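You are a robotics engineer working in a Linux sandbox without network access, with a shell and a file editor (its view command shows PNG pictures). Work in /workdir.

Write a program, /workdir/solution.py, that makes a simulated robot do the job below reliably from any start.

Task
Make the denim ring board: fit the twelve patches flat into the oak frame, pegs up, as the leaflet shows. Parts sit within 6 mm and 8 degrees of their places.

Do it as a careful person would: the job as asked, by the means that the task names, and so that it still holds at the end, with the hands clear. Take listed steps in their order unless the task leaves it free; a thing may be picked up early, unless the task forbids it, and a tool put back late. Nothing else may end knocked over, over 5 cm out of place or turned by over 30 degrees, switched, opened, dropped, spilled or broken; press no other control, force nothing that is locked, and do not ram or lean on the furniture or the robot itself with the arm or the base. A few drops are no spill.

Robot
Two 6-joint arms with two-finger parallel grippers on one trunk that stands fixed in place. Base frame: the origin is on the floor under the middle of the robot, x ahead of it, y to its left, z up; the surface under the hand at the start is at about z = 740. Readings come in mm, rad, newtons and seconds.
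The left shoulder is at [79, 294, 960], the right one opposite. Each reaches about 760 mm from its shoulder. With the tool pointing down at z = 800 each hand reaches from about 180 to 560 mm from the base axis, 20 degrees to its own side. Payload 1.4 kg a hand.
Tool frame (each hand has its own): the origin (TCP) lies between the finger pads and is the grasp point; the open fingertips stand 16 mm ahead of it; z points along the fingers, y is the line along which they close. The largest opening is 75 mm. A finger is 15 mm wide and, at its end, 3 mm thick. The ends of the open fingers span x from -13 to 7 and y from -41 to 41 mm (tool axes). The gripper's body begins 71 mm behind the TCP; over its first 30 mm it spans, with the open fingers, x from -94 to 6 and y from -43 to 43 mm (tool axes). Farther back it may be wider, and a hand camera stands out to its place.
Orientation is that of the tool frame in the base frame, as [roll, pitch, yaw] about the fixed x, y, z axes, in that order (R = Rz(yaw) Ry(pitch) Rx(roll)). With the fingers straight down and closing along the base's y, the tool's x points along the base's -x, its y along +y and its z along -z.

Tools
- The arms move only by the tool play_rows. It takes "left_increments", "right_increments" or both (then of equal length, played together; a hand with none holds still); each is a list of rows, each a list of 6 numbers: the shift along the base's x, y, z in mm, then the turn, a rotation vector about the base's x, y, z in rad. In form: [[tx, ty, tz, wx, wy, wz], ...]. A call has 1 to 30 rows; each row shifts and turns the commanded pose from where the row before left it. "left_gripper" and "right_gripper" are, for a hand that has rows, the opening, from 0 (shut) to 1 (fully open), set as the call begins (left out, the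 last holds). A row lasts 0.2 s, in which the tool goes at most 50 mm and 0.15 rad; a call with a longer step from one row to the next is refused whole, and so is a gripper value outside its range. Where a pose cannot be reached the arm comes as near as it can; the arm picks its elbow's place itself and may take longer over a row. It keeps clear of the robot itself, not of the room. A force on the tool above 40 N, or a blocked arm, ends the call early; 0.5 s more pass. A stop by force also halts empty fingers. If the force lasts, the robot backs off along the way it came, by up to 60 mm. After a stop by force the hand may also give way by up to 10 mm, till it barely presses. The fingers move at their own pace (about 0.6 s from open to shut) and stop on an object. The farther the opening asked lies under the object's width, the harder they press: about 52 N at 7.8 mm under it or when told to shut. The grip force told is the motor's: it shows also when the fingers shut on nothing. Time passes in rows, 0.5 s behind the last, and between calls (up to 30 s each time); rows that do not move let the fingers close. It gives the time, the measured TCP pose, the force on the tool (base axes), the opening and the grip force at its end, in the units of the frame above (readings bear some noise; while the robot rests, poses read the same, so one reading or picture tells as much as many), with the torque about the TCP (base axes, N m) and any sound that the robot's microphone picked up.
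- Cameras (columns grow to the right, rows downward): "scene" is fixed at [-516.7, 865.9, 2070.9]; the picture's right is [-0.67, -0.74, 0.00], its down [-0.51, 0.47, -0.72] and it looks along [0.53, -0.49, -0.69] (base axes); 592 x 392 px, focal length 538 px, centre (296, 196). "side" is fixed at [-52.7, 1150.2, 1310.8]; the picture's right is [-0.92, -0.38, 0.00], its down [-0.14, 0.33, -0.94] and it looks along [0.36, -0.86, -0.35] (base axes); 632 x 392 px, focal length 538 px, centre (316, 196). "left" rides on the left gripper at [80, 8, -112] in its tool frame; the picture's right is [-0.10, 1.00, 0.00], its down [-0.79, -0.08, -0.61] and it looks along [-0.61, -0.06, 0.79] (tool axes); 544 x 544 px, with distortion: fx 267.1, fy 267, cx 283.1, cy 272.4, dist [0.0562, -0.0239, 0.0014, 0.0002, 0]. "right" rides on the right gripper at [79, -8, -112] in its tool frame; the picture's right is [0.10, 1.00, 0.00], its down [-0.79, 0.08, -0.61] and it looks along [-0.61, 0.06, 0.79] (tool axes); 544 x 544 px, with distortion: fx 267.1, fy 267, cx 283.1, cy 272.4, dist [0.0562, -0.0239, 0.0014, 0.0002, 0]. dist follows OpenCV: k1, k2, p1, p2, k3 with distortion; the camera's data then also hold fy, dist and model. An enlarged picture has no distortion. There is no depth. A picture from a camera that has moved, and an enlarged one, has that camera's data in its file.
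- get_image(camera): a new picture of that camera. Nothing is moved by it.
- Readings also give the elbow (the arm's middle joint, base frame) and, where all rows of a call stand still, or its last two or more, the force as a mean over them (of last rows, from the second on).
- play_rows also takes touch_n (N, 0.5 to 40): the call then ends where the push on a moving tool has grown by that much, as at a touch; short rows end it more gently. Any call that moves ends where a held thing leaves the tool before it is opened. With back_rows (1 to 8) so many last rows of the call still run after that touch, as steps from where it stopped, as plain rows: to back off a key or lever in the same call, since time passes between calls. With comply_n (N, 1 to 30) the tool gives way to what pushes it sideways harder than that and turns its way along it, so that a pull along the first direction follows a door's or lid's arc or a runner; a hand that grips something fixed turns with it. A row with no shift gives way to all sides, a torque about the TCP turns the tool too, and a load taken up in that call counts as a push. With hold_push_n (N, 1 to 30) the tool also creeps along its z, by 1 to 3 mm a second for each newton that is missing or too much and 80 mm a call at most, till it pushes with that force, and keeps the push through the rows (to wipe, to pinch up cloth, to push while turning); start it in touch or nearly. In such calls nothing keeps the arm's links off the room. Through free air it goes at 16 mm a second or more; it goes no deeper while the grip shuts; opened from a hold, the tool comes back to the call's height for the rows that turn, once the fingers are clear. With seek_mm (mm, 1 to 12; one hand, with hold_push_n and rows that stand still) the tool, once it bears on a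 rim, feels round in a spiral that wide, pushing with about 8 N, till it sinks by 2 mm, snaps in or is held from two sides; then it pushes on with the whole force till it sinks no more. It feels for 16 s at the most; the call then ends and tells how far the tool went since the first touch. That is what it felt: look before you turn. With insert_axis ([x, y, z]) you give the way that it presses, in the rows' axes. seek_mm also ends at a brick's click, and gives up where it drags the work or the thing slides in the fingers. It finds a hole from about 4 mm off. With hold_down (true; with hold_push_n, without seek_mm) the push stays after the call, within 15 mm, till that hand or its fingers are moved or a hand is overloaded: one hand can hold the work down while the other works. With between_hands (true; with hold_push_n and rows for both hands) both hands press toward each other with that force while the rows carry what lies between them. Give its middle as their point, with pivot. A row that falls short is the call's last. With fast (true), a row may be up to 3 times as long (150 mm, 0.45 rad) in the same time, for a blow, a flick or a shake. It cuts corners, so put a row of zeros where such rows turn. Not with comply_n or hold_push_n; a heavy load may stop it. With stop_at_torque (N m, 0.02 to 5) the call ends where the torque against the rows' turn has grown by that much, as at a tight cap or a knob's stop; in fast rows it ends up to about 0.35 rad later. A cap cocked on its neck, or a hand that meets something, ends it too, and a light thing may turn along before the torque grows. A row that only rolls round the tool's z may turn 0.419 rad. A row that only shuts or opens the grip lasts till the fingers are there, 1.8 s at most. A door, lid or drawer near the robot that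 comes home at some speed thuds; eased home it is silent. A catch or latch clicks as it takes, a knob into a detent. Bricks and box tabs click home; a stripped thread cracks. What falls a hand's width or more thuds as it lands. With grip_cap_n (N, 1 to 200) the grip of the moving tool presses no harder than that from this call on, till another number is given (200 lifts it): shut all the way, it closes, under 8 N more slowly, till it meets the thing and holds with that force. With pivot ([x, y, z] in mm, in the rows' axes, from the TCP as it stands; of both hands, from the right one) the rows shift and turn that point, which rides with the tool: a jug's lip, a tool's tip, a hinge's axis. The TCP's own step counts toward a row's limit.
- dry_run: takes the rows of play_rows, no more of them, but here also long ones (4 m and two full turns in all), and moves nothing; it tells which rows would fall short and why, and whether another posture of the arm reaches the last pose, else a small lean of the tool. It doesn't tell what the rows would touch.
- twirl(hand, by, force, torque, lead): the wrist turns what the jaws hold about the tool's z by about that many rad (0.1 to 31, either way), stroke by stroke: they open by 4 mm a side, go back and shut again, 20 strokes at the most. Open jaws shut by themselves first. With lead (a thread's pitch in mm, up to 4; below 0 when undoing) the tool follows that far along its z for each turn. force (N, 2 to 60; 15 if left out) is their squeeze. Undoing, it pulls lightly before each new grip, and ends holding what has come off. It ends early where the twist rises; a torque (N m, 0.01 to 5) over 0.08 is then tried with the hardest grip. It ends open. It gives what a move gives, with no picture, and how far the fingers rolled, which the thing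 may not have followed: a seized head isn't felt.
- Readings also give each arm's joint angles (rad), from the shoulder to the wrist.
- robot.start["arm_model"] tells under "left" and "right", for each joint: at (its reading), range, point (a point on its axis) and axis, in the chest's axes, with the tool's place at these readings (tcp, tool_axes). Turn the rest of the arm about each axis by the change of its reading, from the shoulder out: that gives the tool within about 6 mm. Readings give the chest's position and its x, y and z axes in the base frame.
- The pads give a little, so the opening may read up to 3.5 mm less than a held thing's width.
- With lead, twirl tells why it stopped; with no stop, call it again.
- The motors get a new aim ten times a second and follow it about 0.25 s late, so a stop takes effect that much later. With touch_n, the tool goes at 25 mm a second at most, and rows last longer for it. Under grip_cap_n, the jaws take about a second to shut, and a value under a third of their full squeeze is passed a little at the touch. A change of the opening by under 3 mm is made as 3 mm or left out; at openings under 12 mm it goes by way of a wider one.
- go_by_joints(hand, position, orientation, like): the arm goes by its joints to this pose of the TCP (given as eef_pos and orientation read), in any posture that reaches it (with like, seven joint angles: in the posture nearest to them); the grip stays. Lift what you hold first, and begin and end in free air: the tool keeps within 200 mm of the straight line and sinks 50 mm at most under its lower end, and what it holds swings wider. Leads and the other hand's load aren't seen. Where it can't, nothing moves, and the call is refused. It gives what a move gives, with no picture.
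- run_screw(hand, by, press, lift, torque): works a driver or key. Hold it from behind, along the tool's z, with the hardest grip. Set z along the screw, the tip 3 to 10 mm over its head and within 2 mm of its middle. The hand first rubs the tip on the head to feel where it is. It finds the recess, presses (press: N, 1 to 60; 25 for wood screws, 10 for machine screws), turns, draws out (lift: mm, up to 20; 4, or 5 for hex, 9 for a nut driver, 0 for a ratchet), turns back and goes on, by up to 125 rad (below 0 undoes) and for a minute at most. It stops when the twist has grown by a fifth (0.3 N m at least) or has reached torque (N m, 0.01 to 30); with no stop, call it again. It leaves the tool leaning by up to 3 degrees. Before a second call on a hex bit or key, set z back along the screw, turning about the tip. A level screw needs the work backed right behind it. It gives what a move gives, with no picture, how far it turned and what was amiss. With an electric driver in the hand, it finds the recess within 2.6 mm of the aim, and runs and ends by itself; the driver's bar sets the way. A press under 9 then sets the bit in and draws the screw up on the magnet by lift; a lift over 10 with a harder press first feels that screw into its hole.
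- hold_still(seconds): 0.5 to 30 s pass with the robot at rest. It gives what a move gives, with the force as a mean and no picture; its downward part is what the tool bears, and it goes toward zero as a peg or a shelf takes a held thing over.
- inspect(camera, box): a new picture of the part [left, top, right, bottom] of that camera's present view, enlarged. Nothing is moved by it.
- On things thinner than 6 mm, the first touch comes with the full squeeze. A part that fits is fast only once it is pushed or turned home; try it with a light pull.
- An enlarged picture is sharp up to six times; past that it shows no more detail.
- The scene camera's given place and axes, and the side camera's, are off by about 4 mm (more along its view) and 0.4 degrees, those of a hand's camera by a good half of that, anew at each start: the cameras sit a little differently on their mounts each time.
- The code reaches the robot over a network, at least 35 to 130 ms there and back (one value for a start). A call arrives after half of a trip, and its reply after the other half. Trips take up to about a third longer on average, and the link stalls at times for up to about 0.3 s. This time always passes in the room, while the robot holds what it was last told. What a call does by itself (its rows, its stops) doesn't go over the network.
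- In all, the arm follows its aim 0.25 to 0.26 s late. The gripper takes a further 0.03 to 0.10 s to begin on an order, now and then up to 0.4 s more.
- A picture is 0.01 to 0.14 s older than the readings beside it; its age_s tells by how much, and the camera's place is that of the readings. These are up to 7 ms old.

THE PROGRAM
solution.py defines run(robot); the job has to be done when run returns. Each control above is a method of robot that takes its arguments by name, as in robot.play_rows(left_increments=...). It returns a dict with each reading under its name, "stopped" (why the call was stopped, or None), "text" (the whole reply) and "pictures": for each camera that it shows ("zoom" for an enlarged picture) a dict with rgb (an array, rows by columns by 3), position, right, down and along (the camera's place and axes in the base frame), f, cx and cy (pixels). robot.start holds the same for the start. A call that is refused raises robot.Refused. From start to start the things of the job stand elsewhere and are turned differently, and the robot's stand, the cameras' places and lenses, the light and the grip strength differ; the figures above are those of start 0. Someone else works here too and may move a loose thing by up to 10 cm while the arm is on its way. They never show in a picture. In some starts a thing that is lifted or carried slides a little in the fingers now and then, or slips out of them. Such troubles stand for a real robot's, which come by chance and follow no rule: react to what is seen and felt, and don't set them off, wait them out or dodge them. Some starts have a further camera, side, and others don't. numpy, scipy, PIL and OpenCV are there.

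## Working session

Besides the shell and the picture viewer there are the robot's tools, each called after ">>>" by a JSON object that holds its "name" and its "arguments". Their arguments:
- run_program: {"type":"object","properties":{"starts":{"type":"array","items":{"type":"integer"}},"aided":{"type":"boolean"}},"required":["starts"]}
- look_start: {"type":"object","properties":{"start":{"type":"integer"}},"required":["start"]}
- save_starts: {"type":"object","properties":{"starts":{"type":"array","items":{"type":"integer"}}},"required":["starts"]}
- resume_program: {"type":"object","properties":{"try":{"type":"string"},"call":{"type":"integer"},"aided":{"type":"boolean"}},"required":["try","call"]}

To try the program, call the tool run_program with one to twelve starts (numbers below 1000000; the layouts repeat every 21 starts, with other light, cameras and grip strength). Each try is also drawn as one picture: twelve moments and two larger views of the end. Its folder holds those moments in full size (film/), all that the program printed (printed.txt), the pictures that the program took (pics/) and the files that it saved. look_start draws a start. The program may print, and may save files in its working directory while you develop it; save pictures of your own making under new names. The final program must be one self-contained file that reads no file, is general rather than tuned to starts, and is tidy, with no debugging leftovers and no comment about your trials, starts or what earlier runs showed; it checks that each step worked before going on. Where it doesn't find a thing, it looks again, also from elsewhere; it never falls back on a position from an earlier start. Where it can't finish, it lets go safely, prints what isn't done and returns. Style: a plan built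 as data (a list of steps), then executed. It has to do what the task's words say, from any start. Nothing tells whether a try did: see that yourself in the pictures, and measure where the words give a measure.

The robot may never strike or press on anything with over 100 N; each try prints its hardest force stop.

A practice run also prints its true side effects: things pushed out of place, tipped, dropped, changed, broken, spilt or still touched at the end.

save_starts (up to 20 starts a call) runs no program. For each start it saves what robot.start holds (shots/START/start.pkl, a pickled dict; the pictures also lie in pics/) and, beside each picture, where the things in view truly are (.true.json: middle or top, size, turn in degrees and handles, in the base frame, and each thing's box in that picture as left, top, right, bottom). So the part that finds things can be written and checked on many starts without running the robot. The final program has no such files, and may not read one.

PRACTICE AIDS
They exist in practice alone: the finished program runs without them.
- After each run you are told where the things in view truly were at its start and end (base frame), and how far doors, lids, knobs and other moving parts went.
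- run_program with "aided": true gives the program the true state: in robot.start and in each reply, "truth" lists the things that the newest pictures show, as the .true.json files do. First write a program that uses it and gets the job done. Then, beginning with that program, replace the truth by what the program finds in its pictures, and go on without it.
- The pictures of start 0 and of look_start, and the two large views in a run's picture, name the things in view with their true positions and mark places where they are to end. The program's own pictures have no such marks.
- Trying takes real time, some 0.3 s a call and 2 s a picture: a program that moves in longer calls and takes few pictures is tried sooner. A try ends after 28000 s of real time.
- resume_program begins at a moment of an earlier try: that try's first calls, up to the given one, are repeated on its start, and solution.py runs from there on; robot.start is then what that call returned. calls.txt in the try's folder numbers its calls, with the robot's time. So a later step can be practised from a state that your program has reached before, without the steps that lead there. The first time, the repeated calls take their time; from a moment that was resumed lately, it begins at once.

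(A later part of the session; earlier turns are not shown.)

>>> {"name": "run_program", "arguments": {"starts": [12,16,18], "aided": true}}

```text
start 12: the program ran to its end; ended at 794 s after 659 calls; force stops 0; side effects: none; picture: runs/027_start12/film.png
truly, at the start (base frame, mm): dark denim patch middle [409.0, -170.0, 758.0], turned 93.0 degrees; pale denim patch middle [359.0, -29.0, 758.0], turned -44.0 degrees; grey denim patch middle [564.0, -347.0, 758.0], turned -78.0 degrees; cream denim patch middle [304.0, 95.0, 758.0], turned 20.0 degrees; grey denim patch middle [432.0, 348.0, 758.0], turned -177.0 degrees; cream denim patch middle [313.0, -236.0, 758.0], turned 150.0 degrees; dark denim patch middle [527.0, 190.0, 758.0], turned 139.0 degrees; pale denim patch middle [456.0, -307.0, 758.0], turned -72.0 degrees; pale denim patch middle [474.0, -448.0, 758.0], turned 128.0 degrees; dark denim patch middle [740.0, 291.0, 758.0], turned 91.0 degrees; cream denim patch middle [667.0, -301.0, 758.0], turned -51.0 degrees; grey denim patch middle [642.0, 201.0, 758.0], turned 21.0 degrees; oak frame middle [560.0, -70.0, 749.0], turned -90.0 degrees
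truly, at the end (base frame, mm): dark denim patch middle [496.0, 11.0, 767.0], turned -90.0 degrees; pale denim patch middle [500.0, -46.0, 767.0], turned -91.0 degrees; grey denim patch middle [502.0, -107.0, 767.0], turned -90.0 degrees; cream denim patch middle [506.0, -159.0, 767.0], turned -90.0 degrees; grey denim patch middle [561.0, 19.0, 767.0], turned -90.0 degrees; cream denim patch middle [560.0, -29.0, 767.0], turned -90.0 degrees; dark denim patch middle [562.0, -88.0, 767.0], turned -90.0 degrees; pale denim patch middle [561.0, -149.0, 767.0], turned -90.0 degrees; pale denim patch middle [623.0, 12.0, 767.0], turned -90.0 degrees; dark denim patch middle [622.0, -43.0, 767.0], turned -90.0 degrees; cream denim patch middle [618.0, -109.0, 767.0], turned -90.0 degrees; grey denim patch middle [617.0, -159.0, 767.0], turned -90.0 degrees; red square mop pad middle [530.0, 545.0, 753.0], turned -100.0 degrees; teal square mop pad middle [527.0, 620.0, 753.0], turned -82.0 degrees; red square mop pad middle [605.0, 542.0, 753.0], turned -76.0 degrees
147 DROPPED pale patch 4 of row 1 [ 276. -105.  835.]
147 trouble pale patch 4 of row 1 the patch slipped out of the fingers
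152 found #3 [274.4 -106.4 739.8 -140.4 0.6] TRUE[281.0 -109.0 740.0 -140.0 0.0]
196 DROPPED dark patch 3 of row 1 [482. 187. 831.]
196 trouble dark patch 3 of row 1 the patch slipped out of the fingers
202 found #2 [475.2 187.2 746.2 45.0 11.5] TRUE[481.0 179.0 740.0 45.0 12.0]
366 DROPPED dark patch 2 of row 2 [453. 167. 830.]
366 trouble dark patch 2 of row 2 the patch slipped out of the fingers
371 found #5 [438.9 155.9 738.7 -171.4 0.3] TRUE[445.0 155.0 740.0 -171.0 0.0]
412 DROPPED cream patch 3 of row 2 [492. -61. 836.]
412 trouble cream patch 3 of row 2 the patch slipped out of the fingers
418 found #6 [490.8 -59.4 756.5 -110.8 0.3] TRUE[501.0 -66.0 758.0 -111.0 0.0]
All twelve patches lie flat at their places.
calls 659 cpu 41

start 16: the program ran to its end; ended at 401 s after 332 calls; force stops 0; side effects: none; picture: runs/027_start16/film.png
truly, at the start (base frame, mm): dark denim patch middle [330.0, -29.0, 758.0], turned -148.0 degrees; pale denim patch middle [521.0, 248.0, 758.0], turned -39.0 degrees; grey denim patch middle [479.0, -522.0, 758.0], turned 174.0 degrees; cream denim patch middle [374.0, 173.0, 758.0], turned -36.0 degrees; grey denim patch middle [642.0, 233.0, 758.0], turned 128.0 degrees; cream denim patch middle [483.0, -383.0, 758.0], turned -129.0 degrees; dark denim patch middle [677.0, 411.0, 758.0], turned -57.0 degrees; pale denim patch middle [593.0, -414.0, 758.0], turned -104.0 degrees; pale denim patch middle [689.0, -486.0, 758.0], turned -44.0 degrees; dark denim patch middle [510.0, 361.0, 758.0], turned -119.0 degrees; cream denim patch middle [606.0, -304.0, 758.0], turned -166.0 degrees; grey denim patch middle [401.0, 360.0, 758.0], turned -101.0 degrees; oak frame middle [510.0, -70.0, 749.0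], turned -90.0 degrees; red square mop pad middle [480.0, 545.0, 753.0], turned -100.0 degrees
truly, at the end (base frame, mm): dark denim patch middle [330.0, -29.0, 758.0], turned -148.0 degrees; pale denim patch middle [521.0, 248.0, 758.0], turned -39.0 degrees; grey denim patch middle [479.0, -522.0, 758.0], turned 174.0 degrees; cream denim patch middle [374.0, 173.0, 758.0], turned -36.0 degrees; grey denim patch middle [501.0, 16.0, 767.0], turned -96.0 degrees; cream denim patch middle [483.0, -383.0, 758.0], turned -129.0 degrees; dark denim patch middle [677.0, 411.0, 758.0], turned -57.0 degrees; pale denim patch middle [511.0, -147.0, 767.0], turned -90.0 degrees; pale denim patch middle [573.0, 14.0, 767.0], turned -90.0 degrees; dark denim patch middle [571.0, -41.0, 767.0], turned -90.0 degrees; cream denim patch middle [569.0, -107.0, 767.0], turned -90.0 degrees; grey denim patch middle [567.0, -157.0, 767.0], turned -90.0 degrees; red square mop pad middle [480.0, 545.0, 753.0], turned -100.0 degrees; teal square mop pad middle [477.0, 620.0, 753.0], turned -82.0 degrees; red square mop pad middle [555.0, 542.0, 753.0], turned -76.0 degrees; teal square mop pad middle [553.0, 618.0, 753.0], turned -85.0 degrees
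92 DROPPED grey patch 1 of row 1 [354.  99. 832.]
92 trouble grey patch 1 of row 1 the patch slipped out of the fingers
97 found #0 [354.4 100.1 739.0 -97.5 0.6] TRUE[358.0 100.0 740.0 -98.0 0.0]
324 DROPPED grey patch 4 of row 2 [499.  31. 836.]
324 trouble grey patch 4 of row 2 the patch slipped out of the fingers
330 found #7 [501.4 24.7 746.5 -95.9 0.2] TRUE[501.0 16.0 749.0 -96.0 0.0]
Could not fit the grey patch 4 of row 2: no hand reaches it.
Not done: fit the grey patch 4 of row 2; fit the dark patch 2 of row 2; fit the cream patch 3 of row 2; check row 2; fit the cream patch 1 of row 3; fit the dark patch 4 of row 3; fit the pale patch 3 of row 3; fit the grey patch 2 of row 3; check row 3
calls 332 cpu 20

start 18: the program ran to its end; ended at 900 s after 773 calls; force stops 0; side effects: none; picture: runs/027_start18/film.png
truly, at the start (base frame, mm): dark denim patch middle [490.0, -281.0, 758.0], turned -49.0 degrees; pale denim patch middle [690.0, 265.0, 758.0], turned -26.0 degrees; grey denim patch middle [306.0, -189.0, 758.0], turned 110.0 degrees; cream denim patch middle [301.0, 101.0, 758.0], turned 41.0 degrees; grey denim patch middle [719.0, 399.0, 758.0], turned 106.0 degrees; cream denim patch middle [288.0, -377.0, 758.0], turned -168.0 degrees; dark denim patch middle [521.0, 217.0, 758.0], turned 165.0 degrees; pale denim patch middle [627.0, -388.0, 758.0], turned 136.0 degrees; pale denim patch middle [336.0, -474.0, 758.0], turned -18.0 degrees; dark denim patch middle [550.0, 331.0, 758.0], turned 122.0 degrees; cream denim patch middle [594.0, -246.0, 758.0], turned 59.0 degrees; grey denim patch middle [420.0, 398.0, 758.0], turned -86.0 degrees; red square mop pad middle [480.0, 595.0, 753.0], turned -100.0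 degrees; teal square mop pad middle [477.0, 670.0, 753.0], turned -82.0 degrees; red square mop pad middle [555.0, 592.0, 753.0], turned -76.0 degrees; teal square mop pad middle [553.0, 668.0, 753.0], turned -85.0 degrees
truly, at the end (base frame, mm): dark denim patch middle [446.0, 63.0, 767.0], turned -90.0 degrees; pale denim patch middle [450.0, 6.0, 767.0], turned -90.0 degrees; grey denim patch middle [451.0, -57.0, 767.0], turned -90.0 degrees; cream denim patch middle [457.0, -107.0, 767.0], turned -90.0 degrees; grey denim patch middle [511.0, 71.0, 767.0], turned -90.0 degrees; cream denim patch middle [510.0, 25.0, 767.0], turned -91.0 degrees; dark denim patch middle [511.0, -35.0, 767.0], turned -90.0 degrees; pale denim patch middle [510.0, -98.0, 767.0], turned -90.0 degrees; pale denim patch middle [573.0, 63.0, 767.0], turned -90.0 degrees; dark denim patch middle [571.0, 8.0, 767.0], turned -90.0 degrees; cream denim patch middle [568.0, -58.0, 767.0], turned -90.0 degrees; grey denim patch middle [566.0, -108.0, 767.0], turned -90.0 degrees; red square mop pad middle [480.0, 595.0, 753.0], turned -100.0 degrees; teal square mop pad middle [477.0, 670.0, 753.0], turned -82.0 degrees; red square mop pad middle [555.0, 592.0, 753.0], turned -76.0 degrees; teal square mop pad middle [553.0, 668.0, 753.0], turned -85.0 degrees
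92 DROPPED grey patch 1 of row 1 [375. 253. 833.]
92 trouble grey patch 1 of row 1 the patch slipped out of the fingers
97 found #0 [371.2 254.4 739.4 -84.5 0.4] TRUE[378.0 258.0 740.0 -84.0 0.0]
161 DROPPED pale patch 4 of row 1 [459.  16. 832.]
161 trouble pale patch 4 of row 1 the patch slipped out of the fingers
167 found #3 [461.4 8.5 748.0 -127.6 0.3] TRUE[466.0 7.0 749.0 -128.0 0.0]
232 DROPPED dark patch 3 of row 1 [547. 110. 836.]
232 trouble dark patch 3 of row 1 the patch slipped out of the fingers
238 found #2 [552.6 118.7 754.5 -56.6 21.9] TRUE[556.0 122.0 739.0 -55.0 22.0]
297 DROPPED cream patch 2 of row 1 [ 530. -115.  831.]
297 trouble cream patch 2 of row 1 the patch slipped out of the fingers
303 found #1 [520.4 -110.2 756.9 -75.4 12.2] TRUE[524.0 -109.0 748.0 -76.0 12.0]
356 DROPPED pale patch 1 of row 2 [ 517. -145.  833.]
356 trouble pale patch 1 of row 2 the patch slipped out of the fingers
362 found #4 [519.0 -143.9 756.7 -109.8 0.3] TRUE[527.0 -143.0 758.0 -110.0 0.0]
406 DROPPED grey patch 4 of row 2 [626. 363. 832.]
406 trouble grey patch 4 of row 2 the patch slipped out of the fingers
411 found #7 [627.8 357.0 740.1 72.9 0.1] TRUE[636.0 359.0 740.0 73.0 0.0]
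423 DROPPED grey patch 4 of row 2 [509.  98. 837.]
423 trouble grey patch 4 of row 2 the patch slipped out of the fingers
429 found #7 [511.0 94.8 755.7 -74.8 0.4] TRUE[516.0 90.0 758.0 -75.0 0.0]
498 DROPPED cream patch 3 of row 2 [ 412. -112.  834.]
498 trouble cream patch 3 of row 2 the patch slipped out of the fingers
504 found #6 [410.5 -110.0 757.0 -113.0 0.5] TRUE[423.0 -112.0 758.0 -113.0 0.0]
518 DROPPED cream patch 3 of row 2 [472.  28. 833.]
518 trouble cream patch 3 of row 2 the patch slipped out of the fingers
526 found #6 [473.1 22.1 747.5 -93.1 0.4] TRUE[483.0 20.0 749.0 -93.0 0.0]
580 DROPPED cream patch 1 of row 3 [415. -65. 831.]
580 trouble cream patch 1 of row 3 the patch slipped out of the fingers
585 found #8 [423.6 -61.2 754.2 -65.7 11.1] TRUE[434.0 -59.0 749.0 -66.0 11.0]
All twelve patches lie flat at their places.
calls 773 cpu 46
```

```bash
cd /workdir; python3 dev/score.py runs/027_*; grep -c . dev/src/60_job.py; grep -n "def note_pose" -A4 dev/src/60_job.py; grep -n "def lies_on_table" -A3 dev/src/60_job.py; for s in 12 18; do grep "SHORT\|STOP\|held\|TAKEN" runs/027_start$s/trace.txt | cut -c1-140; done
```

```text
027_start12 {'frame': 6, 'carry': 19, 'at': 19, 'way': 13, 'sight': 67, 'seat': 36, 'DROPPED': 4, 'trouble': 4, 'found': 4, 'fit': 3}
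   (1,2) (3,1) (-1,2) (1,1) (1,3) (2,3) (2,3) (1,3) (1,2) (-1,1) (-1,1) (1,0) 
027_start16 {'frame': 5, 'carry': 9, 'at': 9, 'DROPPED': 2, 'trouble': 2, 'found': 2, 'way': 6, 'sight': 25, 'seat': 9}
   (-1,2) (1,2) (-3,1) (-1,1) (-1,3) (-497,168)! (356,-24)! (4,-7)! (-331,-80)! (414,28)! (-295,72)! (41,-116)! 
027_start18 {'frame': 12, 'carry': 25, 'at': 25, 'DROPPED': 10, 'trouble': 10, 'found': 10, 'way': 20, 'sight': 69, 'seat': 36, 'fit': 4}
   (-0,1) (2,1) (-2,1) (0,1) (-0,2) (-1,2) (-2,3) (-1,3) (-1,3) (-1,-0) (-3,1) (-1,0) 
519
148:    def note_pose(self, patch, T):
149-        patch.pose = self.on_table(T) if self.lies_on_table(T) else T
150-        self.ground.clear_round(T[:3, 3], 60)
151-
152-    def recognise(self, views):
91:    def lies_on_table(self, T):
92-        return lean_of(T) < 5 * DEG and T[2, 3] < self.calibration.table + 7
93-
94-    def survey(self, hand, stances):
```

View /workdir/runs/027_start18/film.png

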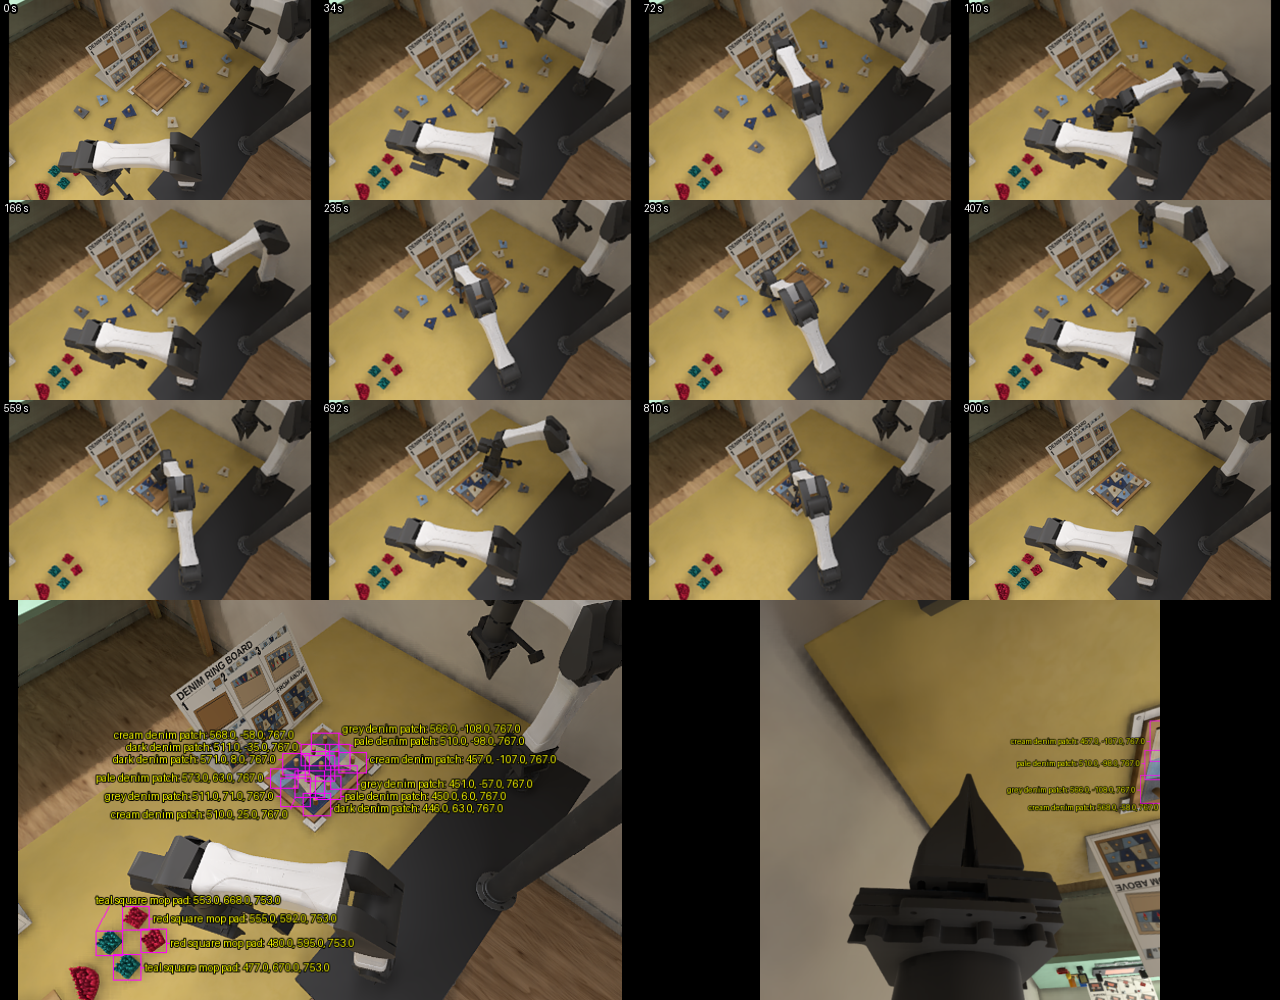

